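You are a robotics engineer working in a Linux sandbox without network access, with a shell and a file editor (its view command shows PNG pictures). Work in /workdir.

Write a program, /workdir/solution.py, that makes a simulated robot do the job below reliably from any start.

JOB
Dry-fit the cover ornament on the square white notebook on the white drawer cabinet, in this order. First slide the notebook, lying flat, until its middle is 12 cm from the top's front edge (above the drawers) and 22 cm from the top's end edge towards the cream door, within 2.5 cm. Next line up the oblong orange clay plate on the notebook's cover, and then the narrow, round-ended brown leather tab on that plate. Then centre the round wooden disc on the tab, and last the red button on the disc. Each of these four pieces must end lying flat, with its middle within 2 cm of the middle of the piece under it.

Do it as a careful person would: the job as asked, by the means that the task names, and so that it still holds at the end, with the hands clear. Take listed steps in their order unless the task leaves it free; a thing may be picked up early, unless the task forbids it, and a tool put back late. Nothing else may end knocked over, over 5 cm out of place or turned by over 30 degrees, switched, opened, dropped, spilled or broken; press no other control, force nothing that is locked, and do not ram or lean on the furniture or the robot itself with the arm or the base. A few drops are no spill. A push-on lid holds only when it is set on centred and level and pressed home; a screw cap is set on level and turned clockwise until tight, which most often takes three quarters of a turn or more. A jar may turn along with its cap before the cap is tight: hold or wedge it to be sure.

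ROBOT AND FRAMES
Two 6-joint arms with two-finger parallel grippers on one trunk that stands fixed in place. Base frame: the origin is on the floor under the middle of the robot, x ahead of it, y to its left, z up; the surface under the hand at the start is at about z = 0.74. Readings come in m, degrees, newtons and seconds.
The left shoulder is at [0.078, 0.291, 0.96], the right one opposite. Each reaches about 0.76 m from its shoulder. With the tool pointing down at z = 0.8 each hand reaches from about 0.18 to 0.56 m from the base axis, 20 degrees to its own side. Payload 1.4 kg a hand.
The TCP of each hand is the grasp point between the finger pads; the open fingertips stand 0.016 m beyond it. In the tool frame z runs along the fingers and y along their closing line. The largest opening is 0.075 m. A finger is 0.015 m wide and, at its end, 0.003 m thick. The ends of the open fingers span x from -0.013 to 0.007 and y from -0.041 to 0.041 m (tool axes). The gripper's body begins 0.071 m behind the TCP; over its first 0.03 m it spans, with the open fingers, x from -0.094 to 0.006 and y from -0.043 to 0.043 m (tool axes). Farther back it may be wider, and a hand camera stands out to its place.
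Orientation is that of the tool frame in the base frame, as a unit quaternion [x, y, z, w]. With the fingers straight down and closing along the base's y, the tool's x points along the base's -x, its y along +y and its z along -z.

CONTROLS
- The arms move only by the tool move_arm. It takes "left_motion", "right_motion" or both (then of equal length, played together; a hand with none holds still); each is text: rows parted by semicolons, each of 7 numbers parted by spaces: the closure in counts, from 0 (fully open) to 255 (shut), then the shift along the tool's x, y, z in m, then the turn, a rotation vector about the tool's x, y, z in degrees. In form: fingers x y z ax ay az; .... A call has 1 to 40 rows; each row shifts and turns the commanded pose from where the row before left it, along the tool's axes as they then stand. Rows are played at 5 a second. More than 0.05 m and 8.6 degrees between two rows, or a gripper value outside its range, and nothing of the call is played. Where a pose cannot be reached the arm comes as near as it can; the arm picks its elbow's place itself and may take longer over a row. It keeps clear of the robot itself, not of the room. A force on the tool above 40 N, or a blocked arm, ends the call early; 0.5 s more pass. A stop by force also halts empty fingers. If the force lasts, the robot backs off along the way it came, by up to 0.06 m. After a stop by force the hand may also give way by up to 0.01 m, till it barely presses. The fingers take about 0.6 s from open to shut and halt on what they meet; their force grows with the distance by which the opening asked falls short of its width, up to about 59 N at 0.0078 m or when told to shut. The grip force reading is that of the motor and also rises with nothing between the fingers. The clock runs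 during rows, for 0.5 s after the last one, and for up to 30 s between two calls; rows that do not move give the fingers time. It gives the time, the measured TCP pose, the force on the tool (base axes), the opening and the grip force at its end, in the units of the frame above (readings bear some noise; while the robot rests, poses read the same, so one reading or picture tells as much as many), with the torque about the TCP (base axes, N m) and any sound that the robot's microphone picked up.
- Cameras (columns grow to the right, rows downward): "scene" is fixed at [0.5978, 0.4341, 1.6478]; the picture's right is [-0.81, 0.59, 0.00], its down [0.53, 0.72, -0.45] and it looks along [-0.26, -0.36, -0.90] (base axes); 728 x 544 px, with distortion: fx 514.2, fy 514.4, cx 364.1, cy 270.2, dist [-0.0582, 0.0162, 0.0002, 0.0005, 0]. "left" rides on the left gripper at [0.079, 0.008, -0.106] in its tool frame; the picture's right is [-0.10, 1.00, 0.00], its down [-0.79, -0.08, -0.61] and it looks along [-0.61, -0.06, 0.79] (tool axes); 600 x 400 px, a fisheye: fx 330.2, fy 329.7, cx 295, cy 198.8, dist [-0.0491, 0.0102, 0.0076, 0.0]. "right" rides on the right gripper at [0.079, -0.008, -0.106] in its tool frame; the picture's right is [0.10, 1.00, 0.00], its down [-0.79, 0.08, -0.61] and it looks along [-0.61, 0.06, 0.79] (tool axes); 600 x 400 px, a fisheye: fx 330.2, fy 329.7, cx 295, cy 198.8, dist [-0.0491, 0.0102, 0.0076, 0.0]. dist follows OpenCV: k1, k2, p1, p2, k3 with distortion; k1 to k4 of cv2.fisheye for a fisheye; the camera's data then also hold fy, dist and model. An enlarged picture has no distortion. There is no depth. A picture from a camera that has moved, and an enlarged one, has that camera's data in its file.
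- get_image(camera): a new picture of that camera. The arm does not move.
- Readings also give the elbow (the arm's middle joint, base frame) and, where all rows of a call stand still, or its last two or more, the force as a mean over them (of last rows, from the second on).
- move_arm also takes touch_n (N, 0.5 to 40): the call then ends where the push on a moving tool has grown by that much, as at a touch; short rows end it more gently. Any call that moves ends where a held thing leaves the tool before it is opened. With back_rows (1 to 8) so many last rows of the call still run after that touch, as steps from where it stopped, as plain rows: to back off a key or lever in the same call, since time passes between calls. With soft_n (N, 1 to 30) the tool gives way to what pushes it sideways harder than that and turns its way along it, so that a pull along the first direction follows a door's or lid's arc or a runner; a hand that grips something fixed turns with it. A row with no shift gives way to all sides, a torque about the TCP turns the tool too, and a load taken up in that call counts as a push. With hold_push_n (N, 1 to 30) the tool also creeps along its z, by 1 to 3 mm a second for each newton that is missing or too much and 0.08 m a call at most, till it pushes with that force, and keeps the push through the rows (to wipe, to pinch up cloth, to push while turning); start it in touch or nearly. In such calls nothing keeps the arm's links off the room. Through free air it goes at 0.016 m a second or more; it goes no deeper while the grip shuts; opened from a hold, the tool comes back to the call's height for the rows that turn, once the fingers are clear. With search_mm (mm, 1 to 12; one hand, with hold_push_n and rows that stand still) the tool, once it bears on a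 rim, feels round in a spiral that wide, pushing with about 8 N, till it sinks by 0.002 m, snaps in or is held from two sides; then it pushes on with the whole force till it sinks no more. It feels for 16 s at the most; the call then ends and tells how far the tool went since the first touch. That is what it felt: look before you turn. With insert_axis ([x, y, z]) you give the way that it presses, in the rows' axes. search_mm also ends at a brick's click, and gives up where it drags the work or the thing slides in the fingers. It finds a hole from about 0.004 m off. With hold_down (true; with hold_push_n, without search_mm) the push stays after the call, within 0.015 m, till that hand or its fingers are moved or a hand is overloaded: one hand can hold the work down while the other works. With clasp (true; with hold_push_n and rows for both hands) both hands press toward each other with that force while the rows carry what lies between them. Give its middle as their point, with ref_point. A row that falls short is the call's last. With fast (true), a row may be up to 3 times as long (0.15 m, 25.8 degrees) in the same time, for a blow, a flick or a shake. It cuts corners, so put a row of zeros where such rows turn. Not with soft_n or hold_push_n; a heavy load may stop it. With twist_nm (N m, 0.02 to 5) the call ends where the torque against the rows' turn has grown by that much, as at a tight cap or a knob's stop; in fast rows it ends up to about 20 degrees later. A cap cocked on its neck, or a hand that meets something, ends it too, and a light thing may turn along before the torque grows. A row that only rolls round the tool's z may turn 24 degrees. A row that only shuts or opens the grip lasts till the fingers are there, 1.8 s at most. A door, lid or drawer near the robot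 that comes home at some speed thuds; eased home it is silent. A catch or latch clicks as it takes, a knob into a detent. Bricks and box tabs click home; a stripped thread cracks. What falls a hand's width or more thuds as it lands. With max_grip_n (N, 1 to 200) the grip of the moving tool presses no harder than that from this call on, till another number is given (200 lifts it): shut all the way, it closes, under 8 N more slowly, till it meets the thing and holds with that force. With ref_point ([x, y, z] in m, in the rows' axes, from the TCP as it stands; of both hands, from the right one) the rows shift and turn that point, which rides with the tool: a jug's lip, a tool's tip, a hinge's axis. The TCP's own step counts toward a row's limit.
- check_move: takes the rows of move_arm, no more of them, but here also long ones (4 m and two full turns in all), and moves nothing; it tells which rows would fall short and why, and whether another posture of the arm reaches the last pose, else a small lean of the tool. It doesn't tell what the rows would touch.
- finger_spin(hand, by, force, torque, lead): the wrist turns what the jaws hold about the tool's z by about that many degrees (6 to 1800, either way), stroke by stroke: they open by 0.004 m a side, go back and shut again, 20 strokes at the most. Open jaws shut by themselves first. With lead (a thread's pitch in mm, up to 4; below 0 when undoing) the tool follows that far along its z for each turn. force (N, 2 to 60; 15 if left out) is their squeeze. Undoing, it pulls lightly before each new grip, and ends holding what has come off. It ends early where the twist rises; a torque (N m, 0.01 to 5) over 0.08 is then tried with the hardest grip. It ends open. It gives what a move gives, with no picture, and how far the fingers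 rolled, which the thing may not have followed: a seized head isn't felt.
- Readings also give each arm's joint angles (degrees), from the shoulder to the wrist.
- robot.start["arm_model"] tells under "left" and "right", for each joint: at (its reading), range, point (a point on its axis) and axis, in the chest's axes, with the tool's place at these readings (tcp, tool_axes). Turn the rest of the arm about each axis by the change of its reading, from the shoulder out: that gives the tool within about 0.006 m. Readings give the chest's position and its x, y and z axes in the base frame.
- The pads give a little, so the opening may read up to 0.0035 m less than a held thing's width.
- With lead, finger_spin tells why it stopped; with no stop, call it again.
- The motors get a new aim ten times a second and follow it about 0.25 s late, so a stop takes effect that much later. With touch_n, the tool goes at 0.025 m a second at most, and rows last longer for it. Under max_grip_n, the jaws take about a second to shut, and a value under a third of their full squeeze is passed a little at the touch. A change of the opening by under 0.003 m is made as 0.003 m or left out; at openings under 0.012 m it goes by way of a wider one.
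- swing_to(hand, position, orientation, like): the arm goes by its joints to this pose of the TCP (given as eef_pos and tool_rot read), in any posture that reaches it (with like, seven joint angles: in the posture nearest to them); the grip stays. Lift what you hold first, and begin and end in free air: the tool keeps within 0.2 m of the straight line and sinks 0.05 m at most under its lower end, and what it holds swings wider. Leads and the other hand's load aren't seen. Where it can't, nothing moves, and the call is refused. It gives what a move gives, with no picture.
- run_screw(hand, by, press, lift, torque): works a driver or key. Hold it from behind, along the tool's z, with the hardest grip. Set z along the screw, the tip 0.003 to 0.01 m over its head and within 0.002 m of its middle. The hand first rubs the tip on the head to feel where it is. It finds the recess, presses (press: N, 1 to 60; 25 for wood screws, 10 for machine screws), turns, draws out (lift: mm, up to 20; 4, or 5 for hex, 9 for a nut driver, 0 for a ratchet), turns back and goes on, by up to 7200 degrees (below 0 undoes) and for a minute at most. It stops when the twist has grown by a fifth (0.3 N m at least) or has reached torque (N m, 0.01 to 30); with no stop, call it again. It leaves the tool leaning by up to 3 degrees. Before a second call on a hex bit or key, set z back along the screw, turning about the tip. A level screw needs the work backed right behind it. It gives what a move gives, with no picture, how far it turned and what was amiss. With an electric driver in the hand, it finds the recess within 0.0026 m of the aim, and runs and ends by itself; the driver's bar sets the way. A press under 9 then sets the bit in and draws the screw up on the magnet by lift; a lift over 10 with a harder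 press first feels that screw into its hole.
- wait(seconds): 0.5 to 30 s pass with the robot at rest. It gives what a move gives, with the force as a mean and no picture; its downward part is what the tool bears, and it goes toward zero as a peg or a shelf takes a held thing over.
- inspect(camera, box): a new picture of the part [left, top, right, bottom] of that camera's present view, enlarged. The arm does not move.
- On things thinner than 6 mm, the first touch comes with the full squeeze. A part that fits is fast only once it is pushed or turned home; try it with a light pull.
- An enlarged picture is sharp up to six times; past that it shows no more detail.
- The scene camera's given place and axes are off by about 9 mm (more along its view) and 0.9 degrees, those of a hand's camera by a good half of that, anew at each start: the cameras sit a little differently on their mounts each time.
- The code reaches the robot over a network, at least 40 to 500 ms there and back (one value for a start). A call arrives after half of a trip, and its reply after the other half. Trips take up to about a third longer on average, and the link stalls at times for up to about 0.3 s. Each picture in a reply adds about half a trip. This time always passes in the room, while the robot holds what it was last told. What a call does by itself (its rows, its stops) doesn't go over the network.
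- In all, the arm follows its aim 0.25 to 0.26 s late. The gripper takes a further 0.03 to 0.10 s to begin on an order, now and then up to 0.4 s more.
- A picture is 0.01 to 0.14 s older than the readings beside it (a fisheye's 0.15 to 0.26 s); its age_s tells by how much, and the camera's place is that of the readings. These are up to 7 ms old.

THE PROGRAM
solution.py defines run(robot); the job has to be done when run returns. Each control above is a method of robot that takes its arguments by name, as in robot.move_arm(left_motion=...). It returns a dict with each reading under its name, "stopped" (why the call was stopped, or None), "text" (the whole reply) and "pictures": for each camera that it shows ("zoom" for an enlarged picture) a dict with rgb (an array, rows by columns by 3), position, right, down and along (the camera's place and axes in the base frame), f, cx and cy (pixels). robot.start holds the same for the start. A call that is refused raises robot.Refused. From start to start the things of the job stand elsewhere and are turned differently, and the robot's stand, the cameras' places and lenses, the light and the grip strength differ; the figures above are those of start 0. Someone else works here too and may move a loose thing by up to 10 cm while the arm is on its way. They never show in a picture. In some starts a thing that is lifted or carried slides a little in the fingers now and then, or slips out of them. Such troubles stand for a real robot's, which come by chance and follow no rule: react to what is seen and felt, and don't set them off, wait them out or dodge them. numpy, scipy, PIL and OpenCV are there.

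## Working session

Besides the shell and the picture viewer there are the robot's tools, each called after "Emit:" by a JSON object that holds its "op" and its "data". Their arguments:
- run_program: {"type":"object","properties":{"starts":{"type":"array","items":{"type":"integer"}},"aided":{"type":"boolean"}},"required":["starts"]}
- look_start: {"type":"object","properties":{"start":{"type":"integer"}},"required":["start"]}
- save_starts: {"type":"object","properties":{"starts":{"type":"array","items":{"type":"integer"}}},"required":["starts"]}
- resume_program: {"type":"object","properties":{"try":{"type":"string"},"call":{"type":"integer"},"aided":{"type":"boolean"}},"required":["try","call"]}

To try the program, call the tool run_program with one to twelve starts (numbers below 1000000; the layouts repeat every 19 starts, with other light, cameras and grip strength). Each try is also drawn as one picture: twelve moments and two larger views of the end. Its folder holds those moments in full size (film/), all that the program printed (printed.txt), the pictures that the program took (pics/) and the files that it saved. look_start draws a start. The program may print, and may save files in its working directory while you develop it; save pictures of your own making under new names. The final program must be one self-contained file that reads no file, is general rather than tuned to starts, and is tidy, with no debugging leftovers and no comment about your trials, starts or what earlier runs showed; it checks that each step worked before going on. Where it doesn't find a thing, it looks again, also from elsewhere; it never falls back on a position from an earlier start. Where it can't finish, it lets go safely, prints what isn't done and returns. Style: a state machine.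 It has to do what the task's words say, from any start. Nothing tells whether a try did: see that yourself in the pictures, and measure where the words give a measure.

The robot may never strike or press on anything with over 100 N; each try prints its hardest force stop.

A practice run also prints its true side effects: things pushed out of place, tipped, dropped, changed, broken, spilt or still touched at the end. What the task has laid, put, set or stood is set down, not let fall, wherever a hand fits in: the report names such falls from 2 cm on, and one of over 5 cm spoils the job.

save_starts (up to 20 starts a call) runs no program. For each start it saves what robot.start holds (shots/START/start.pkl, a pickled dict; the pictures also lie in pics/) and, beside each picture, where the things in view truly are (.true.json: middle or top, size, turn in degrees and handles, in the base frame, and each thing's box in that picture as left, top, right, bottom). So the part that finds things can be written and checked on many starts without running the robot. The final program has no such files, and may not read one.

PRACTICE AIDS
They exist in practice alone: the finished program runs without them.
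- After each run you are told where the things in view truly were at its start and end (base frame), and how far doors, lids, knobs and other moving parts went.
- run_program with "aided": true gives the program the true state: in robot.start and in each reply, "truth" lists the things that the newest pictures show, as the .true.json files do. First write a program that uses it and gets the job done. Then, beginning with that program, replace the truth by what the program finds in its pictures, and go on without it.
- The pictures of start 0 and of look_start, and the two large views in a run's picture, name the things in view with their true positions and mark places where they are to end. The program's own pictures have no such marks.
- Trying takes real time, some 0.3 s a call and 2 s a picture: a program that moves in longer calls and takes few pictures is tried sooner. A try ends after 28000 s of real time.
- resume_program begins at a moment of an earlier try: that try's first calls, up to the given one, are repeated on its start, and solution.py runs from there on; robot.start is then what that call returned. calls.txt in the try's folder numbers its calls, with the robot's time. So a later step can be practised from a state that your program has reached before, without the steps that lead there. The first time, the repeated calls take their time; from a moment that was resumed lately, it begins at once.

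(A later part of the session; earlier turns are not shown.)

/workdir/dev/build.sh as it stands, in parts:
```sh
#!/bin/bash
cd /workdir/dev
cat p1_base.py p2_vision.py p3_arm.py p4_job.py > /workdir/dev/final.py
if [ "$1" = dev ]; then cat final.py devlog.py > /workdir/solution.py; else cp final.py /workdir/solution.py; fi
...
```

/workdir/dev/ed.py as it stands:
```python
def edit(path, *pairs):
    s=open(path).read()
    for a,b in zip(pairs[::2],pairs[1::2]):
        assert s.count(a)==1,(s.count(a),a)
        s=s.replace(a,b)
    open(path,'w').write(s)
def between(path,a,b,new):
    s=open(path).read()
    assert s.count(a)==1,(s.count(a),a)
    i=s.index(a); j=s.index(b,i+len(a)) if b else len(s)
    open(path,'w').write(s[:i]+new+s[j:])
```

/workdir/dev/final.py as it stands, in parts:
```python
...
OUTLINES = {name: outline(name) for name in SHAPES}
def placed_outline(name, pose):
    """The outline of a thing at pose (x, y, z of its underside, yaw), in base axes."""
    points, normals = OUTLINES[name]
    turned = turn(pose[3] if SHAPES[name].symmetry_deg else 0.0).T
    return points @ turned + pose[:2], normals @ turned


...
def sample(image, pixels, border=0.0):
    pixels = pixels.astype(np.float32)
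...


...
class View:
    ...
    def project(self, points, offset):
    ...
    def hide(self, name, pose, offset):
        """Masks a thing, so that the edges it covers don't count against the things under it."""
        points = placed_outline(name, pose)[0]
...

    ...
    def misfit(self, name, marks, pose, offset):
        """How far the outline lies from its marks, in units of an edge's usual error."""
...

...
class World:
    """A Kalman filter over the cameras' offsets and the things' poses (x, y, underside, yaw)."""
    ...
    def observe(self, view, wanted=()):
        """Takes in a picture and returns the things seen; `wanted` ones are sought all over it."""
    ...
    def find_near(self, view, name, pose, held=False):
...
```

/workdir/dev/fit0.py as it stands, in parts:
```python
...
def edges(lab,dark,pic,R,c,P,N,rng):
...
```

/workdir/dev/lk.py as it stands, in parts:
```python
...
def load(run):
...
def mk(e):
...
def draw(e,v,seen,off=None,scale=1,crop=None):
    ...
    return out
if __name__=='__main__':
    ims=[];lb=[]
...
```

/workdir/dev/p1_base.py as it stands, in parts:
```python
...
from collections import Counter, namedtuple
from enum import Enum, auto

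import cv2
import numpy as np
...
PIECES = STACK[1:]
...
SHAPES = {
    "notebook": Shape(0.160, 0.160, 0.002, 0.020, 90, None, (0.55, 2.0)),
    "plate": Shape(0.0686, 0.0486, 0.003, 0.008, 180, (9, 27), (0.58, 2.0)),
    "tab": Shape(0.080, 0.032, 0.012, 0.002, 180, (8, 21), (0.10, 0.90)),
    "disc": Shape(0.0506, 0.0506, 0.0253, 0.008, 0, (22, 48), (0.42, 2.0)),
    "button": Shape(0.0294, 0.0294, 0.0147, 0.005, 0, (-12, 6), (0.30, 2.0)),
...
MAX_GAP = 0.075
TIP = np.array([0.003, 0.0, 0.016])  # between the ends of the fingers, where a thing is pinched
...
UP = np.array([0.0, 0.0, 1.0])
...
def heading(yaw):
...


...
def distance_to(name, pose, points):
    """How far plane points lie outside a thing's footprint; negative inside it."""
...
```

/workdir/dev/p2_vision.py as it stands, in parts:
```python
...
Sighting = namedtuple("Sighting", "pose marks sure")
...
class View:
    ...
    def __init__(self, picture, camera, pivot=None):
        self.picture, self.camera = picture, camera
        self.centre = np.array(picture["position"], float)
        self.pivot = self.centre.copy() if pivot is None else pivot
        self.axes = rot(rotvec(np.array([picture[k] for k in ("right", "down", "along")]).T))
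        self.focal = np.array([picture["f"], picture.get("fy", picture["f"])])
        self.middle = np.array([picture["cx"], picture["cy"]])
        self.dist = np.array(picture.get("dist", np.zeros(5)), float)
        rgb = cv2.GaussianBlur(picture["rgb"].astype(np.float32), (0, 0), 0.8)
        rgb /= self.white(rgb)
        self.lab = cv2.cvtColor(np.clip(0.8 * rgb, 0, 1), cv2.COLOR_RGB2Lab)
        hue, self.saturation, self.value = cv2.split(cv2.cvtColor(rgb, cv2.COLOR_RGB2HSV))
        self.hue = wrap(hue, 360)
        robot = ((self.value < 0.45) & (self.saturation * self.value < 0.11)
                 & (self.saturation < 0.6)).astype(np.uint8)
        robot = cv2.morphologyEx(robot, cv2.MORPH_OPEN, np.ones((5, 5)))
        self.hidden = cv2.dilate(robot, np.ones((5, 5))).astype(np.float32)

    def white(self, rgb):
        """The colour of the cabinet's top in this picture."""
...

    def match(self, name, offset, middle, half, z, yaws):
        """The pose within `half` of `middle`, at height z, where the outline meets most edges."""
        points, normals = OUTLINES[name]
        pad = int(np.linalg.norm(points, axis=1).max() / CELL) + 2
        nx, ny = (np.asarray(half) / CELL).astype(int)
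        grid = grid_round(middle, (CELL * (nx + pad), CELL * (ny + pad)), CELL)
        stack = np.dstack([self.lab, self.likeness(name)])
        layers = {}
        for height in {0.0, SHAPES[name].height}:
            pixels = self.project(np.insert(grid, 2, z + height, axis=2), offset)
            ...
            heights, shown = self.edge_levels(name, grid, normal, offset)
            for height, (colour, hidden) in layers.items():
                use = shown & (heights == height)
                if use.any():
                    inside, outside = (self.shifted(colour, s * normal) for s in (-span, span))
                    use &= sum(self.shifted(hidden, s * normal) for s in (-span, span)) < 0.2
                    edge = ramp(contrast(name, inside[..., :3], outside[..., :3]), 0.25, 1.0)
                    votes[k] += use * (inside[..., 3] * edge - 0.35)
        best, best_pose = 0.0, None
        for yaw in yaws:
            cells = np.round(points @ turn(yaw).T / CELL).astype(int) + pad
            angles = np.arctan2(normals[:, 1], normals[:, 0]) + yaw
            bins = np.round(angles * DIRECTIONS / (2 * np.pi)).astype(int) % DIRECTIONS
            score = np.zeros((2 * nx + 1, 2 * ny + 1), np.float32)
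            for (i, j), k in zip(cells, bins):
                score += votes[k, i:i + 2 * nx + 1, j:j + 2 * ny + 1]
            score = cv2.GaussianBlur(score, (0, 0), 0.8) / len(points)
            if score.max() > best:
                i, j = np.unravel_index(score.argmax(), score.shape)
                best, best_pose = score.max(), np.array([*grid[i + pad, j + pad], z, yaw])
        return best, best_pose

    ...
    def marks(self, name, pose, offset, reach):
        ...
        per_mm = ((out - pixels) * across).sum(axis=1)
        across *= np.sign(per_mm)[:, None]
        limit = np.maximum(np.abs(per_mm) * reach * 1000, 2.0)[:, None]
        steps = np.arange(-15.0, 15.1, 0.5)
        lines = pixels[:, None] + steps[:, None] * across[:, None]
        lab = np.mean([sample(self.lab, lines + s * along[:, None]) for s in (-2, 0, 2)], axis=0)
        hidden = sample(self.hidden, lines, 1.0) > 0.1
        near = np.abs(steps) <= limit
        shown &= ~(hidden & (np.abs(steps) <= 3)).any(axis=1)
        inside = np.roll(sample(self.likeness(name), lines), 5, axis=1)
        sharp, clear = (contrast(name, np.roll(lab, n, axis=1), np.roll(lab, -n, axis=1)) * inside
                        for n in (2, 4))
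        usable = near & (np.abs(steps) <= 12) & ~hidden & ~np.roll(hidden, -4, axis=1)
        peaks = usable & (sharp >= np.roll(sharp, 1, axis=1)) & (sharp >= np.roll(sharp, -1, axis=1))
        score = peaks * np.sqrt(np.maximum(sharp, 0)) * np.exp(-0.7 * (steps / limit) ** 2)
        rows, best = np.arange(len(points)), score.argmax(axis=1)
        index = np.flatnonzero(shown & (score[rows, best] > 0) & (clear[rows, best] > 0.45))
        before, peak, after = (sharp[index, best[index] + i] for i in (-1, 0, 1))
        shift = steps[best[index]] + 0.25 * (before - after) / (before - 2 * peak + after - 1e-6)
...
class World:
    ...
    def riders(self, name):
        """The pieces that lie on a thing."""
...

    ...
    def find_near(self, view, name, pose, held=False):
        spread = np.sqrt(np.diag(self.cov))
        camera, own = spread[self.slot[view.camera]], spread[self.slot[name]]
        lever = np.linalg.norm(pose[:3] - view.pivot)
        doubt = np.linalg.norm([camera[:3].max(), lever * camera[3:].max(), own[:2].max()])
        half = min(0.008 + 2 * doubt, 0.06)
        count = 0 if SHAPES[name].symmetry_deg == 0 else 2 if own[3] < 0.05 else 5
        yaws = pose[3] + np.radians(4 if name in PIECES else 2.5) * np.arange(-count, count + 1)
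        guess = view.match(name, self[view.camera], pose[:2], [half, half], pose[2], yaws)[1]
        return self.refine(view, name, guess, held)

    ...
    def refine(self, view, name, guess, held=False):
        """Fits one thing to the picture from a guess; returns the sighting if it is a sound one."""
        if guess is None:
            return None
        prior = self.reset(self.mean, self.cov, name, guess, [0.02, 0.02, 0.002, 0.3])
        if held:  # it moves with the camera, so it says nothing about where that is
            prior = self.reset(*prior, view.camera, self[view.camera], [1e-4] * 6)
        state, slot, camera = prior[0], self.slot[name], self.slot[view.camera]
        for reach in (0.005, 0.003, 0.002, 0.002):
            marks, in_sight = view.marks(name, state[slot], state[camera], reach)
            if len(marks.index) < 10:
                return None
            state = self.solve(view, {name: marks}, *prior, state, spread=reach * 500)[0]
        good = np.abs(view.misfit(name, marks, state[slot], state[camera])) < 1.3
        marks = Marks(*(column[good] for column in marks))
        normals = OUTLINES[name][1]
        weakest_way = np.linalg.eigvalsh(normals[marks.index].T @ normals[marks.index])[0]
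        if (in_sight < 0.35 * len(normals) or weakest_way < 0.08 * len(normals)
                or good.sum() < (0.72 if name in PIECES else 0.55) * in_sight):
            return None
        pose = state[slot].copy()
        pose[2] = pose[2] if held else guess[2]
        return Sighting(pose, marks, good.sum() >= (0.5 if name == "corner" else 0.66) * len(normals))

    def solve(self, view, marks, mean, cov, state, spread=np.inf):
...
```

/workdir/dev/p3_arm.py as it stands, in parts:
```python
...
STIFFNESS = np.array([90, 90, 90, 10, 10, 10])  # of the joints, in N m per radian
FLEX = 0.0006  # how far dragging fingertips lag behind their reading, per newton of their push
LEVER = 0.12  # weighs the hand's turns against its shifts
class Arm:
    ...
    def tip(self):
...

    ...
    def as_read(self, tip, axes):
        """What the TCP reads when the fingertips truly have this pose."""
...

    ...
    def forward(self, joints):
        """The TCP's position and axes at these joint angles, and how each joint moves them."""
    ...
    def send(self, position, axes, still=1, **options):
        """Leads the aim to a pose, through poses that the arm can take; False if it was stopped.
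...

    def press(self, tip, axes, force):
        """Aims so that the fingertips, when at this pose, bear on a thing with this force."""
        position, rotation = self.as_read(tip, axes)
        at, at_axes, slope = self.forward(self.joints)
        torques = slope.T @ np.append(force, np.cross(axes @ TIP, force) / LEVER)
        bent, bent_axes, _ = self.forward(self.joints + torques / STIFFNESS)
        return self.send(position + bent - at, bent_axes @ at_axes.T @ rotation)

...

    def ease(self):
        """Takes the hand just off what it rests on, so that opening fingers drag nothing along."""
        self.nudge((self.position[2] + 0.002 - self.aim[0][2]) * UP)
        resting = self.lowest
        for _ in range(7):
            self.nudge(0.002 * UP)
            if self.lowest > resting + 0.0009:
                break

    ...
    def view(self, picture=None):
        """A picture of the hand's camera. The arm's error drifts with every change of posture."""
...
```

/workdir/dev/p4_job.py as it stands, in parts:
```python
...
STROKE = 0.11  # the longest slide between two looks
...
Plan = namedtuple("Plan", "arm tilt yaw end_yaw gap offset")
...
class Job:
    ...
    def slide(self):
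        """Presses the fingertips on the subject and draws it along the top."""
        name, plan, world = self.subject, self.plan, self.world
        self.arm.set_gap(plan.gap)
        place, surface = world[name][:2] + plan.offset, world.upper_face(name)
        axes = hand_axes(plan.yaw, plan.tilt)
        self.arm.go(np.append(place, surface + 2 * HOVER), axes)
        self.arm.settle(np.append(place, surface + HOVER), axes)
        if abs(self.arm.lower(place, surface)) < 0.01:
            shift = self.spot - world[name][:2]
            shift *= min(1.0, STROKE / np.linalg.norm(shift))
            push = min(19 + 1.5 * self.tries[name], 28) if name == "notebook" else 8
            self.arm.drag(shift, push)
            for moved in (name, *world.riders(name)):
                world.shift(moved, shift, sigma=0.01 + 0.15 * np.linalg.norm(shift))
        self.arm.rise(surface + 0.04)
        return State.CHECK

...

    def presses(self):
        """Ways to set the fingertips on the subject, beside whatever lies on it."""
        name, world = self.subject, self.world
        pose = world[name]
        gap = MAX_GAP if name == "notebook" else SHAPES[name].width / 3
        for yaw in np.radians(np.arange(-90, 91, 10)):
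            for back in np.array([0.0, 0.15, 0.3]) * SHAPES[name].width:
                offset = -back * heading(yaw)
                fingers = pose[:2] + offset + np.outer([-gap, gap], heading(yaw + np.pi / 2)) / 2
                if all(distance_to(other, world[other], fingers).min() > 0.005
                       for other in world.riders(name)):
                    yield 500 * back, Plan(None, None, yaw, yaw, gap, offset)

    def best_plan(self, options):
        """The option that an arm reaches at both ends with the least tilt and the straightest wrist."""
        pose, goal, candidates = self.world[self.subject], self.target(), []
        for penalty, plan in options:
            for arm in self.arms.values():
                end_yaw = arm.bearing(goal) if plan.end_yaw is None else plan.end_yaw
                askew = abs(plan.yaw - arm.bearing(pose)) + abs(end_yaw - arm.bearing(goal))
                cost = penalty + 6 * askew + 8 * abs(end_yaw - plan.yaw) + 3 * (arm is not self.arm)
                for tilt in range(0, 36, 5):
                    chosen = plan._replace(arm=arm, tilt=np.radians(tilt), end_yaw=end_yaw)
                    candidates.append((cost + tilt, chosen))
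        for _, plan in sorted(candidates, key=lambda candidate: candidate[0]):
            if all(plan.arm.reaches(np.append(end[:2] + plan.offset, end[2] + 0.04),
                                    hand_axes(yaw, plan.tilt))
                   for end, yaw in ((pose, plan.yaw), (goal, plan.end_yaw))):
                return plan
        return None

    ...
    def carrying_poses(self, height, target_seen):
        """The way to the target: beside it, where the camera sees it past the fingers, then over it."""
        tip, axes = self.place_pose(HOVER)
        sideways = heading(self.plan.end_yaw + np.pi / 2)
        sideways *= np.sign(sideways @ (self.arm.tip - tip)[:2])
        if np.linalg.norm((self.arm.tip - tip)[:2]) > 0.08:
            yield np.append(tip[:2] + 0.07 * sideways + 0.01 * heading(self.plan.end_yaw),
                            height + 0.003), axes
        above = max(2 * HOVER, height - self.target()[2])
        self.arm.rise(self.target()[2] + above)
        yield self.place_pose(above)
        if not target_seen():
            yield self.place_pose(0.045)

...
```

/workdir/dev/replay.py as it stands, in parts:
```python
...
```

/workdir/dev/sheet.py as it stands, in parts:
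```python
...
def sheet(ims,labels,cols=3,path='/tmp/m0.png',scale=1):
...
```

```bash
cd /workdir/runs; cat $(ls -d 016*)/t.txt
```

```text
far down stopped
    [  0.    0.  -18.3] [ 62.7 -26.4  69.6] 97 [-0.2  6.5  2.1  7.   0.1  1.2] [-5.3  2.1 -3.3]
    [  0.    0.  -19.8] [ 67.8 -28.5  73.6] 104 [-0.3  6.9  2.4  7.4 -0.2  1.3] [-5.6  2.2 -3.8]
near down stopped
    [  0.    0.  -33.7] [ 48.1 -14.8  93.4] 106 [ 0.  10.6  2.5 -1.8 -1.3  0.1] [-4.8  2.8 -5. ]
    [  0.    0.  -35.2] [ 49.7 -16.   95.3] 109 [-0.  10.9  2.6 -1.9 -1.3  0.2] [-6.2  2.8 -7.2]
near pull stopped
    [ -8.8   2.9 -29.2] [ 94.4 -33.1  70.8] 123 [-0.2  9.3  4.7  9.3 -1.9  0.9] [-10.2   3.   -5.9]
    [ -9.2   3.1 -30.6] [ 98.8 -34.8  71.1] 127 [-0.2  9.8  4.5 10.2 -1.9  0.9] [-11.4   3.3  -7.6]
far pull stopped
    [ -3.3   1.1 -11. ] [ 56.1 -21.6  45.5] 75 [-0.1  4.2  2.   7.7 -0.3  1.2] [-5.1  1.6 -2.6]
    [ -3.7   1.2 -12.4] [ 62.6 -23.8  48.4] 83 [-0.2  5.   1.4  9.4 -0.5  1.4] [-5.6  2.  -2.9]
```

```bash
cd /workdir/runs; grep -E "drag|STOPPED" 015_start6/dev.txt | sed -n '11,45p' | sed -e 's/the arm was blocked.*//' -e 's/press<drag<slide//' | cut -c1-150; sed -n '24,28p;50,54p' 015_start6/calls.txt; grep -E "drag|STOPPED" 015_start5/dev.txt | sed -e 's/press<drag<slide//' | head -10; ls 015_start6
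```

```text
     mv 78 l  tip [572.4  91.1 758.1] lag [ 80.  -32.   85.8] [ -7.3 -17.7   0. ] gap 74.8 F [0.6, 0.3, 19.1]
   STOPPED stopped in row 10 (left hand): 
     mv 79 l  tip [576.9  81.4 761.4] lag [0. 0. 0.] [0. 0. 0.] gap 74.8 F [5.2, -1.6, 1.6]
     mv 80 l  tip [561.8  89.9 756.4] lag [ 73.6 -34.7  86.7] [ -7.3 -16.9  -0.2] gap 74.8 F [1.6, -2.1, 21.8]
     mv 81 l  tip [565.   86.7 761.5] lag [ 3.1 -3.   5.1] [-0.8 -0.4 -0.2] gap 75.0 F [6.1, -1.3, 1.0]
     mv 103 l  tip [567.1  95.7 757.2] lag [ 84.8 -32.2  87.6] [ -7.6 -18.5  -0.1] gap 74.8 F [1.2, -0.7, 20.6]
   STOPPED stopped in row 10 (left hand): 
     mv 104 l  tip [574.6  85.9 761.8] lag [0. 0. 0.] [0. 0. 0.] gap 74.8 F [4.4, -0.9, 0.0]
   STOPPED stopped in row 15 (left hand): 
     mv 105 l  tip [571.6  88.6 761.7] lag [0. 0. 0.] [0. 0. 0.] gap 74.8 F [5.3, -2.7, 1.8]
     mv 106 l  tip [571.4  88.2 762.1] lag [-0.2 -0.4  0.3] [0.  0.1 0. ] gap 75.0 F [8.2, -3.5, 1.2]
     mv 131 l  tip [566.3  95.7 756.3] lag [ 89.3 -34.2  91.3] [ -8.3 -19.7   0.1] gap 74.8 F [1.1, -1.4, 20.3]
   STOPPED stopped in row 10 (left hand): 
     mv 132 l  tip [571.8  86.1 761.9] lag [0. 0. 0.] [0. 0. 0.] gap 74.8 F [3.1, -1.8, 0.5]
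   STOPPED stopped in row 15 (left hand): 
     mv 133 l  tip [571.7  87.9 761.6] lag [0. 0. 0.] [0. 0. 0.] gap 75.0 F [4.5, -2.1, 1.0]
     mv 134 l  tip [571.4  87.4 762. ] lag [-0.3 -0.4  0.4] [-0.3  0.2  0.2] gap 75.0 F [0.3, -0.2, 1.4]
   STOPPED stopped in row 15 (left hand): 
     mv 161 l  tip [583.2  89.3 763.9] lag [0. 0. 0.] [0. 0. 0.] gap 75.0 F [2.2, -2.2, 0.9]
   STOPPED stopped in row 18 (left hand): 
     mv 162 l  tip [564.3  87.2 762. ] lag [0. 0. 0.] [0. 0. 0.] gap 75.0 F [0.5, 0.7, 1.1]
   STOPPED stopped in row 15 (left hand): 
     mv 163 l  tip [565.6  89.  762. ] lag [0. 0. 0.] [0. 0. 0.] gap 75.0 F [1.3, -0.4, 2.4]
     mv 164 l  tip [563.7  90.7 762.8] lag [-1.7  1.7  0.9] [-0.1  0.6  0.3] gap 75.0 F [3.9, -1.3, 0.6]
   STOPPED stopped in row 16 (left hand): 
     mv 190 l  tip [577.7  90.1 762.8] lag [0. 0. 0.] [0. 0. 0.] gap 75.0 F [2.6, -1.5, 0.6]
   STOPPED stopped in row 18 (left hand): 
     mv 191 l  tip [559.   86.5 761.9] lag [0. 0. 0.] [0. 0. 0.] gap 74.8 F [-0.7, 2.3, 4.3]
   STOPPED stopped in row 15 (left hand): 
     mv 192 l  tip [559.4  88.8 761.6] lag [0. 0. 0.] [0. 0. 0.] gap 74.8 F [2.0, -0.7, 2.7]
     mv 193 l  tip [559.4  87.8 762.2] lag [ 0.  -0.8  0.5] [-0.6  0.3  0.5] gap 75.0 F [2.2, -0.9, 0.3]
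   STOPPED stopped in row 15 (left hand): 
     mv 216 l  tip [569.6  90.4 760.2] lag [0. 0. 0.] [0. 0. 0.] gap 75.0 F [4.3, -1.1, 0.8]
   STOPPED stopped in row 17 (left hand): 
     mv 217 l  tip [557.5  85.  760.1] lag [0. 0. 0.] [0. 0. 0.] gap 74.8 F [1.1, 0.4, 5.3]
24 52.4 s move_arm
25 55.7 s move_arm
26 58.6 s move_arm
27 62.1 s move_arm
28 65.3 s move_arm
50 107.1 s move_arm
51 110.3 s move_arm
52 113.5 s move_arm
53 116.9 s move_arm
54 120.2 s move_arm
     mv 33 l  tip [524.5 136.1 756.4] lag [ 45.3 -14.6  58.9] [ -3.  -10.2  -0.1] gap 74.9 F [1.9, -0.7, 17.6]
     mv 34 l  tip [516.1 129.1 755.9] lag [83.8  5.2 58.9] [ -1.6 -17.4   1.1] gap 74.9 F [8.3, 4.2, 16.6]
     mv 35 l  tip [497.7 117.4 755.2] lag [84.4  0.3 56.3] [ -1.3 -17.8   0.1] gap 75.1 F [6.1, 2.1, 17.3]
     mv 36 l  tip [482.9 106.  756.8] lag [77.3  0.4 54.7] [ -1.4 -16.    0.8] gap 74.9 F [5.9, 4.2, 17.0]
     mv 37 l  tip [466.   94.3 756.1] lag [77.8 -1.1 51.9] [ -1.5 -16.    0.6] gap 74.9 F [8.7, 3.3, 17.5]
     mv 38 l  tip [450.1  81.6 757.2] lag [72.  -3.5 50.4] [ -1.9 -14.6   1. ] gap 74.9 F [7.8, 2.7, 17.6]
     mv 39 l  tip [435.9  70.6 757.7] lag [70.5 -5.7 49.3] [ -2.5 -13.6   1. ] gap 74.7 F [8.0, 3.9, 16.6]
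     mv 40 l  tip [426.   63.8 757.6] lag [68.8 -7.8 47.3] [ -2.5 -13.7   1.1] gap 74.9 F [8.3, 3.9, 16.5]
     mv 41 l  tip [429.6  67.2 757.8] lag [ 36.  -23.4  49.2] [-5.4 -7.5  0.7] gap 74.9 F [-0.4, 0.1, 17.8]
     mv 42 l  tip [431.3  67.2 761.3] lag [1.8 0.1 3.5] [-0.5  0.1  0.7] gap 74.9 F [-0.9, 2.7, 2.8]
calls.txt
dev.txt
film
film.png
looks.pkl
pics
printed.txt
solution.py
```

```bash
cd /workdir/dev; cat > /tmp/e.py <<'EOF'
import sys; sys.path.insert(0,'/workdir/dev')
from ed import *
between('p3_arm.py','    def press(self, tip, axes, force):','    def ease(self):','''    def give(self, force):
        """The shift and the turn from the hand to an aim that puts this force on the fingertips."""
        at, axes, slope = self.forward(self.joints)
        torques = slope.T @ np.append(force, np.cross(axes @ TIP, force) / LEVER)
        bent, bent_axes, _ = self.forward(self.joints + torques / STIFFNESS)
        return bent - at, bent_axes @ axes.T

    def press(self, tip, axes, force):
        """Aims so that the fingertips, when at this pose, bear on a thing with this force."""
        (position, rotation), (shift, twist) = self.as_read(tip, axes), self.give(force)
        return self.send(position + shift, twist @ rotation)

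    def drag(self, shift, push):
        """Presses the fingertips down and draws them along, with a pull that grows as they lag."""
        start, axes = self.tip, self.axes
        way = np.append(shift, 0.0) / np.linalg.norm(shift)
        push = min(push, MOST_GIVE / np.linalg.norm(self.give(0.45 * way - UP)[0]))
        length, force = np.linalg.norm(shift) + FLEX * push, push * (0.3 * way - UP)
        for _ in range(20):
            done = (self.tip - start) @ way
            if done > length - 0.003 or np.linalg.norm(force[:2]) > push + 6:
                break
            ahead = start + min(done + 0.02, length) * way
            if self.press(ahead, axes, force):
                lag = (ahead - self.tip)[:2]
                force[:2] += 100 * lag + 0.4 * np.sign(lag @ way[:2]) * way[:2]
            else:
                force *= 0.8
        self.press(self.tip, axes, np.zeros(3))

''')
edit('p3_arm.py',
'FLEX = 0.0006','''MOST_GIVE = 0.105  # an arm that stays farther from its aim counts as blocked
FLEX = 0.0006''')
between('p4_job.py','    def presses(self):','    def best_plan','''    def presses(self):
        """Ways to set the fingertips on the subject, beside whatever lies on it."""
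        name, world, width = self.subject, self.world, SHAPES[self.subject].width
        gaps = (0.04, MAX_GAP) if name == "notebook" else (width / 3,)
        for yaw, back, gap in product(np.radians(range(-90, 91, 10)), (0, 0.1, 0.2, 0.3), gaps):
            plan = Plan(None, None, yaw, yaw, gap, -back * width * heading(yaw))
            if all(distance_to(other, world[other], self.fingertips(plan)).min() > 0.005
                   for other in world.riders(name)):
                yield 20 * (back + gap) - 120 * np.linalg.norm(self.stroke(plan)), plan

    def fingertips(self, plan):
        return (self.world[self.subject][:2] + plan.offset
                + np.outer([-0.5, 0.5], plan.gap * heading(plan.yaw + np.pi / 2)))

    def stroke(self, plan):
        """The next shift towards the spot: one that leaves slipping fingertips on the subject."""
        pose = self.world[self.subject]
        distance = np.linalg.norm(self.spot - pose[:2])
        way = (self.spot - pose[:2]) / distance
        for length in min(distance, STROKE) * np.arange(1.0, 0.2, -0.1):
            slipped = self.fingertips(plan) + (0.008 + 0.55 * length) * way
            if distance_to(self.subject, pose, slipped).max() < 0:
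                break
        return length * way

''')
edit('p1_base.py','from enum import Enum, auto\n','from enum import Enum, auto\nfrom itertools import product\n')
edit('p4_job.py',
'''            shift = self.spot - world[name][:2]
            shift *= min(1.0, STROKE / np.linalg.norm(shift))
            push = min(19 + 1.5 * self.tries[name], 28) if name == "notebook" else 8
            self.arm.drag(shift, push)
''','''            shift = self.stroke(plan)
            self.arm.drag(shift, push=19 + self.tries[name] if name == "notebook" else 8)
''',
'''        if np.linalg.norm((self.arm.tip - tip)[:2]) > 0.08:
            yield np.append(tip[:2] + 0.07 * sideways + 0.01 * heading(self.plan.end_yaw),
                            height + 0.003), axes
''','''        ahead = (-0.04 if self.subject == "plate" else 0.01) * heading(self.plan.end_yaw)
        if np.linalg.norm((self.arm.tip - tip)[:2]) > 0.08:
            yield np.append(tip[:2] + 0.07 * sideways + ahead, height + 0.003), axes
''')
edit('p2_vision.py',
'''        if (in_sight < 0.35 * len(normals) or weakest_way < 0.08 * len(normals)
                or good.sum() < (0.72 if name in PIECES else 0.55) * in_sight):
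            return None
''','''        fixed = weakest_way >= 0.08 * len(normals)
        if (in_sight < 0.35 * len(normals) or not (fixed or name == "notebook")
                or good.sum() < (0.72 if name in PIECES else 0.55) * in_sight):
            return None
''',
'''        return Sighting(pose, marks, good.sum() >= (0.5 if name == "corner" else 0.66) * len(normals))
''','''        sure = fixed and good.sum() >= (0.5 if name == "corner" else 0.66) * len(normals)
        return Sighting(pose, marks, sure)
''')
EOF
python3 /tmp/e.py && ./build.sh dev | head -1; python3 replay.py 015_start5:13,14,15,22,23,24,26,32; python3 replay.py 010_start3:30,31,32,33,34,35
```

```text
1355 final.py
13 carr r tab17[-4,-3] | drop [] miss [] held plate 42 [ 0.1  0.  -0.2]
14 carr r not47[-2,-3] dis59[-5,-5] but36[0,-4] | drop [] miss [] held plate 52 [ 0.1  0.1 -0.1]
15 carr r not47[-2,-4] dis60[-5,-5] but36[0,-4] | drop [] miss [] held plate MISS
22 carr r not37[2,-4] tab18[2,-3] | drop [] miss [] held plate 44 [ 0.2  0.  -0.3]
23 carr r not47[2,-4] dis60[-1,-3] but36[3,-2] | drop [] miss [] held plate 47 [ 0.1  0.  -0.1]
24 carr r not56[2,-4] dis53[-1,-3] but36[3,-3] | drop [] miss [] held plate 53 [ 0.1  0.  -0.1]
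26 insp r pla70[2,-4] tab54[3,-3] dis59[1,-3] but36[3,-2] | drop ['not'] miss [] 
32 insp r tab49[3,-3] dis60[0,-2] but23[3,-2] | drop ['not'] miss [] 
30 carr r  | drop [] miss [] held plate MISS
31 carr r dis26[-9,6] | drop [] miss [] held plate MISS
32 carr r dis22[-9,6] cor28[-8,2] | drop [] miss [] held plate MISS
33 carr r  | drop [] miss [] held plate 52 [-3.4  0.1  0.7]
34 carr r dis44[-9,5] | drop [] miss [] held plate MISS
35 carr r tab16[-5,4] dis60[-10,5] | drop [] miss [] held plate MISS
```

View /tmp/m0.png

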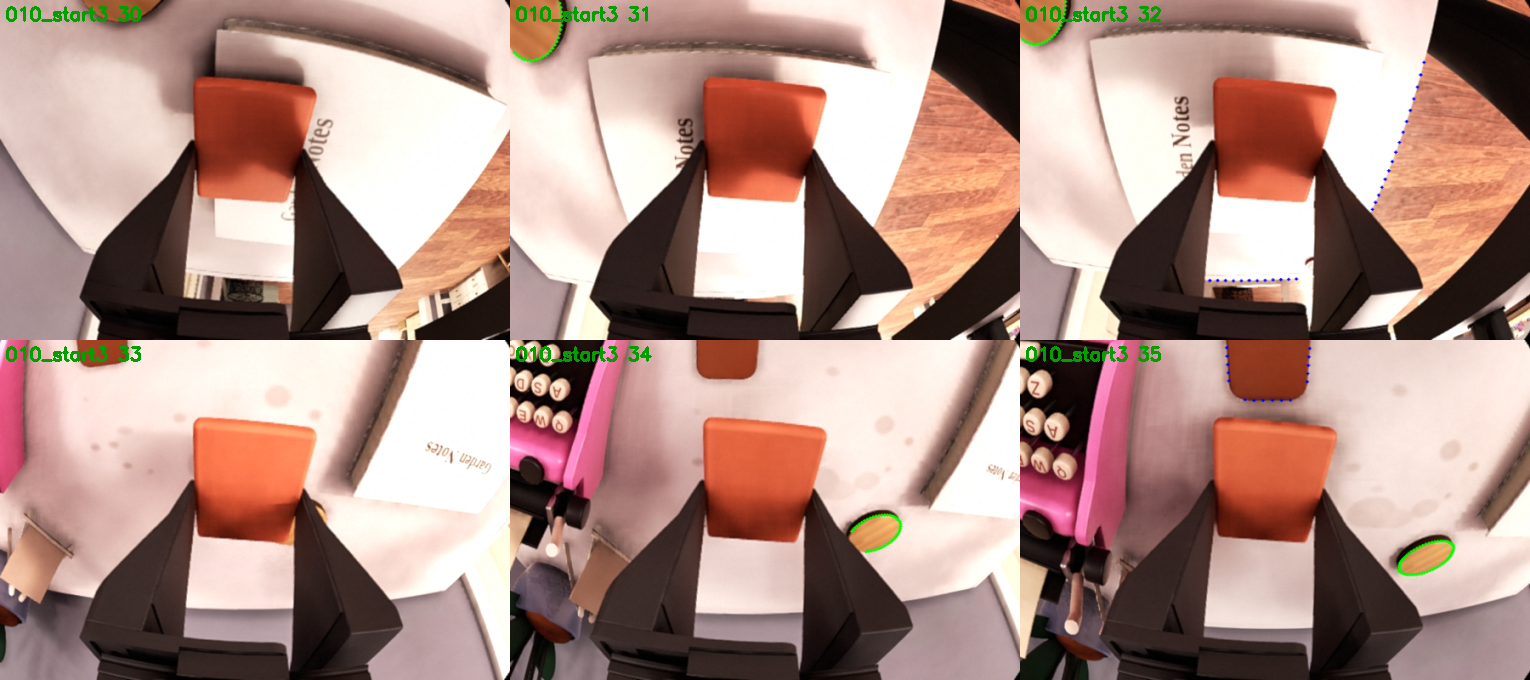

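```bash
cd /workdir/dev; cat > why.py <<'EOF'
from lk import *
_r=World.refine
def r2(s,view,name,guess,held=False):
    if name!=NAME: return _r(s,view,name,guess,held)
    rec=[]; m0=view.marks
    def m(*a):
        r=m0(*a); rec.append((a,r)); return r
    view.marks=m; f=_r(s,view,name,guess,held); view.marks=m0
    if guess is None: print('   no guess'); return f
    a,(mk_,ins)=rec[-1]
    e=np.abs(view.misfit(name,mk_,a[1],a[2])) if len(mk_.index) else np.array([])
    px=view.project(np.insert(placed_outline(name,a[1])[0]*.8+.2*a[1][:2],2,a[1][2]+SHAPES[name].height,axis=1),a[2])[None]
    print('   guess-prior',(guess-(E['held'][1] if held else s[name]))[:2]*1000,'in sight',ins,'of',len(OUTLINES[name][0]),'marks',len(mk_.index),'good',(e<1.3).sum(),'ok' if f else 'REJ','hue',np.percentile(sample(view.hue,px),[15,50,85]),'val',100*np.percentile(sample(view.value,px),[15,50,85]))
    global SEEN; SEEN={name:mk_.pixels}
    return f
World.refine=r2
NAME=sys.argv[1]; ims=[]; lb=[]
for a in sys.argv[2:]:
    run,idx=a.split(':'); L=load(run)
    for i in map(int,idx.split(',')):
        E=e=L[i]; v,w=mk(e); print(run,i,e['state']); SEEN={}
        if e['held']:
            n,p=e['held']; w.find_near(v,n,p,held=True); v.hide(n,p,w[v.camera])
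        w.observe(v,e['wanted']); ims.append(draw(e,v,SEEN)); lb.append(f'{run} {i}')
sheet(ims[:12],lb,cols=3,scale=.85)
EOF
python3 why.py plate 010_start3:30,31,32,34,35 015_start5:15;  python3 why.py notebook 010_start3:30,31,32 015_start5:13,26,32
```

```text
010_start3 30 carry
   guess-prior [ 0. -2.] in sight 68 of 70 marks 47 good 38 REJ hue [ 9.4 10.  13. ] val [47.  58.7 87.9]
010_start3 31 carry
   guess-prior [ 0. -4.] in sight 65 of 70 marks 42 good 32 REJ hue [ 9.3  9.9 13.3] val [48.  67.5 98. ]
010_start3 32 carry
   guess-prior [ 0. -6.] in sight 65 of 70 marks 41 good 31 REJ hue [ 9.6  9.9 13.1] val [50.1 73.9 93.5]
010_start3 34 carry
   guess-prior [-2.  0.] in sight 60 of 70 marks 46 good 43 REJ hue [10.1 11.1 13.3] val [41.8 70.7 89.3]
010_start3 35 carry
   guess-prior [-2.  0.] in sight 60 of 70 marks 38 good 37 REJ hue [10.9 12.  15.4] val [38.4 71.3 89.6]
015_start5 15 carry
   guess-prior [0. 0.] in sight 60 of 70 marks 50 good 42 REJ hue [10.5 12.1 15.4] val [44.8 78.7 97.6]
010_start3 30 carry
   no guess
010_start3 31 carry
   guess-prior [-8. 16.] in sight 85 of 104 marks 47 good 45 REJ hue [-127.6    2.5   10.1] val [ 26.3  92.6 103.9]
010_start3 32 carry
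   guess-prior [2. 6.] in sight 85 of 104 marks 46 good 46 REJ hue [-152.1  -42.6   10.2] val [ 57.4 101.3 105.9]
015_start5 13 carry
   guess-prior [0. 8.] in sight 36 of 104 marks 35 good 35 REJ hue [  9.4 137.4 164.4] val [ 22.7 102.2 105.3]
015_start5 26 inspect
   guess-prior [ -4. -30.] in sight 74 of 104 marks 61 good 60 ok hue [ 24.3 155.7 163.3] val [ 19.1 106.2 107.8]
015_start5 32 inspect
   guess-prior [  0. -32.] in sight 56 of 104 marks 48 good 48 ok hue [ 36.3 169.3 177.1] val [ 66.6 107.5 109.7]
```

View /tmp/m0.png

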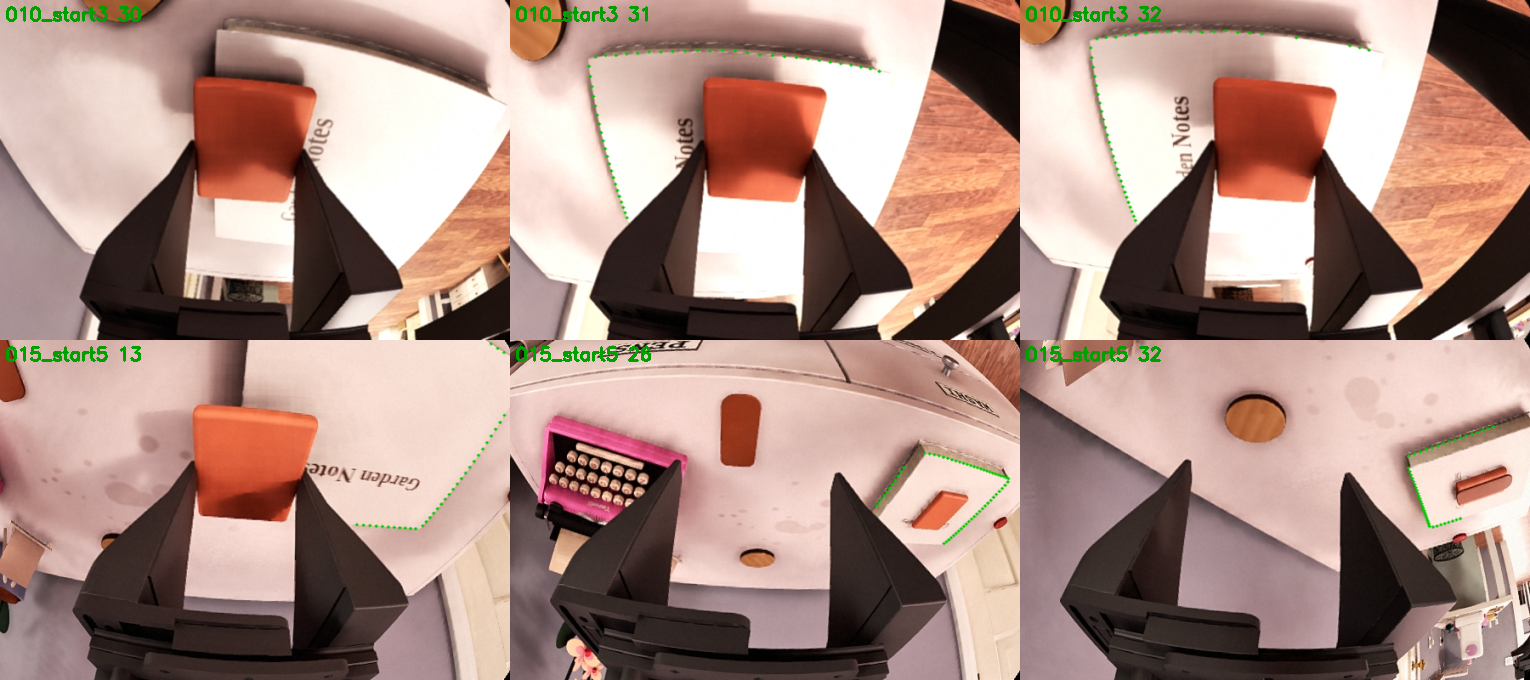

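```bash
cd /workdir/dev; cat > bench.py <<'EOF'
from lk import *
import glob,collections,multiprocessing as mp
cv2.setNumThreads(1)
_f=World.fuse
def f2(s,v,sg): s._sg=sg; return _f(s,v,sg)
World.fuse=f2
def one(d):
    L=pickle.load(open(d,'rb')); C=collections.Counter(); notes=[]; run=d.split('/')[-2].replace('_start','_start')
    for i,e in enumerate(L):
        v,w=mk(e); before=dict(w.known); m0=w.mean.copy()
        if e['held']:
            n,p=e['held']; f=w.find_near(v,n,p,held=True); C['held '+n[:3]+(' ok' if f else ' MISS')]+=1
            v.hide(n,p,w[v.camera])
        r=w.observe(v,e['wanted'])
        for n in r:
            C['seen '+n[:3]]+=1; C['sure']+=bool(w._sg[n].sure)
            if n in e['truth']:
                err=np.linalg.norm(w[n][:2]-e['truth'][n][:2])
                if err>.022: C['WRONG']+=1; notes.append(f'{run}:{i} wrong {n} {err*1000:.0f}')
                elif before.get(n,0)>0 and w.known.get(n)==1 and np.linalg.norm(m0[w.slot[n]][:2]-e['truth'][n][:2])<.012: C['reset']+=1
        for n in w._sg:
            if n not in r: C['drop '+n[:3]]+=1
        for n in e['wanted']:
            if n not in r and e['state'] not in('survey',): C['miss '+n[:3]]+=1
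    return C,notes
if __name__=='__main__':
    ds=sorted(sum((glob.glob(f'/workdir/runs/{a}*/looks.pkl') for a in sys.argv[1:]),[]))
    with mp.Pool(2) as p: R=p.map(one,ds,1)
    C=sum((r[0] for r in R),collections.Counter()); print(', '.join(f'{k} {v}' for k,v in sorted(C.items())))
    print('; '.join(sum((r[1] for r in R),[])[:20]))
EOF
export OMP_NUM_THREADS=1 OPENBLAS_NUM_THREADS=1; time python3 bench.py 007 009 010 015
cat > /tmp/e.py <<'EOF'
import sys; sys.path.insert(0,'/workdir/dev')
from ed import *
edit('p1_base.py','(9, 27), (0.58, 2.0)','(7, 27), (0.40, 2.0)')
edit('p2_vision.py',
'''        rgb /= self.white(rgb)
''','''        self.glare = (rgb.min(axis=2) > 249).astype(np.float32)
        rgb /= self.white(rgb)
''',
'''        shown &= ~(hidden & (np.abs(steps) <= 3)).any(axis=1)
''','''        shown &= ~(hidden & (np.abs(steps) <= 3)).any(axis=1)
        shown &= sample(self.glare, lines[:, np.abs(steps) <= 4]).min(axis=1) < 0.5
''',
'''        if (in_sight < 0.35 * len(normals) or not (fixed or name == "notebook")
                or good.sum() < (0.72 if name in PIECES else 0.55) * in_sight):
''','''        if (good.sum() < 0.25 * len(normals) or not (fixed or name == "notebook")
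                or good.sum() < (0.72 if name in PIECES else 0.5) * in_sight):
''',
'''    def match(self, name, offset, middle, half, z, yaws):
        """The pose within `half` of `middle`, at height z, where the outline meets most edges."""''',
'''    def match(self, name, offset, middle, half, z, yaws, bias=0.0):
        """The pose within `half` of `middle`, at height z, where the outline meets most edges.
        `bias` is the share of its score that a place at the rim of that area loses."""''',
'''        best, best_pose = 0.0, None
''','''        favour = 1 - bias * np.square((grid[pad:-pad, pad:-pad] - middle) / half).sum(axis=-1)
        best, best_pose = 0.0, None
''',
'score = cv2.GaussianBlur(score, (0, 0), 0.8) / len(points)','score = favour * cv2.GaussianBlur(score, (0, 0), 0.8) / len(points)',
'''        guess = view.match(name, self[view.camera], pose[:2], [half, half], pose[2], yaws)[1]
''','''        guess = view.match(name, self[view.camera], pose[:2], [half, half], pose[2], yaws, 0.4)[1]
''')
EOF
python3 /tmp/e.py; time python3 bench.py 007 009 010 015
```

```text
WRONG 137, drop cor 3, drop dis 1, drop not 34, drop pla 6, drop tab 26, held but ok 31, held dis MISS 8, held dis ok 29, held pla MISS 24, held pla ok 20, held tab MISS 14, held tab ok 18, miss dis 12, miss not 8, miss pla 39, miss tab 48, reset 11, seen but 315, seen cor 245, seen dis 481, seen not 509, seen pla 305, seen tab 249, sure 1509
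007_start1:41 wrong tab 53; 010_start3:1 wrong button 29; 010_start3:1 wrong corner 32; 010_start3:2 wrong corner 53; 010_start5:0 wrong button 25; 010_start5:12 wrong plate 24; 010_start5:12 wrong disc 26; 010_start5:12 wrong notebook 22; 010_start5:13 wrong disc 26; 010_start5:13 wrong tab 25; 010_start5:14 wrong disc 27; 010_start5:14 wrong tab 25; 010_start5:15 wrong plate 26; 010_start5:15 wrong disc 29; 010_start5:15 wrong notebook 24; 010_start5:16 wrong disc 29; 010_start5:16 wrong tab 26; 010_start5:16 wrong notebook 23; 010_start5:17 wrong disc 30; 010_start5:17 wrong notebook 23
WRONG 141, drop cor 4, drop dis 1, drop not 29, drop pla 3, drop tab 24, held but ok 31, held dis MISS 8, held dis ok 29, held pla MISS 14, held pla ok 30, held tab MISS 13, held tab ok 19, miss dis 12, miss not 8, miss pla 28, miss tab 46, reset 16, seen but 320, seen cor 273, seen dis 491, seen not 534, seen pla 350, seen tab 266, sure 1516
007_start0:37 wrong plate 560; 007_start1:41 wrong tab 53; 007_start2:46 wrong plate 575; 010_start3:1 wrong button 29; 010_start3:1 wrong corner 32; 010_start5:0 wrong button 25; 010_start5:12 wrong plate 24; 010_start5:12 wrong disc 26; 010_start5:12 wrong notebook 22; 010_start5:13 wrong plate 24; 010_start5:13 wrong tab 24; 010_start5:13 wrong disc 28; 010_start5:14 wrong disc 27; 010_start5:14 wrong tab 25; 010_start5:15 wrong plate 26; 010_start5:15 wrong disc 29; 010_start5:15 wrong notebook 24; 010_start5:16 wrong tab 26; 010_start5:16 wrong notebook 23; 010_start5:16 wrong disc 29
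real	2m55.990s
user	5m36.274s
sys	0m1.340s

real	3m29.437s
user	6m36.376s
sys	0m1.571s
```

```bash
cd /workdir/dev; sed -i "s/if err>.022:/if err>(.022 if '010_start5' not in d else .06):/" bench.py; sed -i "s/C\['held '+n\[:3\]+(' ok' if f else ' MISS')\]+=1/C['held '+n[:3]+(' ok' if f else ' MISS')]+=1; f or notes.append(f'{run}:{i} held {n}')/; s/if n not in r: C\['drop '+n\[:3\]\]+=1/if n not in r: C['drop '+n[:3]]+=1; notes.append(f'{run}:{i} drop {n}')/; s/C\['miss '+n\[:3\]\]+=1/C['miss '+n[:3]]+=1; notes.append(f'{run}:{i} miss {n} {e[\"state\"]}')/; s/    print('; '.join.*/    N=sum((r[1] for r in R),[]); open('\/tmp\/notes.txt','w').write('\\\\n'.join(N)); print('; '.join([n for n in N if 'wrong' in n][:20]))/" bench.py; tail -3 bench.py; python3 replay.py 007_start0:37 007_start2:46 007_start1:41
```

```text
    with mp.Pool(2) as p: R=p.map(one,ds,1)
    C=sum((r[0] for r in R),collections.Counter()); print(', '.join(f'{k} {v}' for k,v in sorted(C.items())))
    N=sum((r[1] for r in R),[]); open('/tmp/notes.txt','w').write('\n'.join(N)); print('; '.join([n for n in N if 'wrong' in n][:20]))
37 fini l not89[4,11] pla55*[-95,-552] tab26*[5,11] dis48*[4,11] but24*[5,10] cor29[8,11] | drop [] miss [] 
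46 fini l not89[-6,7] pla54*[-105,-565] tab18*[-5,9] dis57*[-5,8] but36*[-5,8] cor23[-3,6] | drop [] miss [] 
41 chec l not61[-1,0] tab16[48,23] but36[-0,-0] | drop ['dis'] miss ['pla'] 
```

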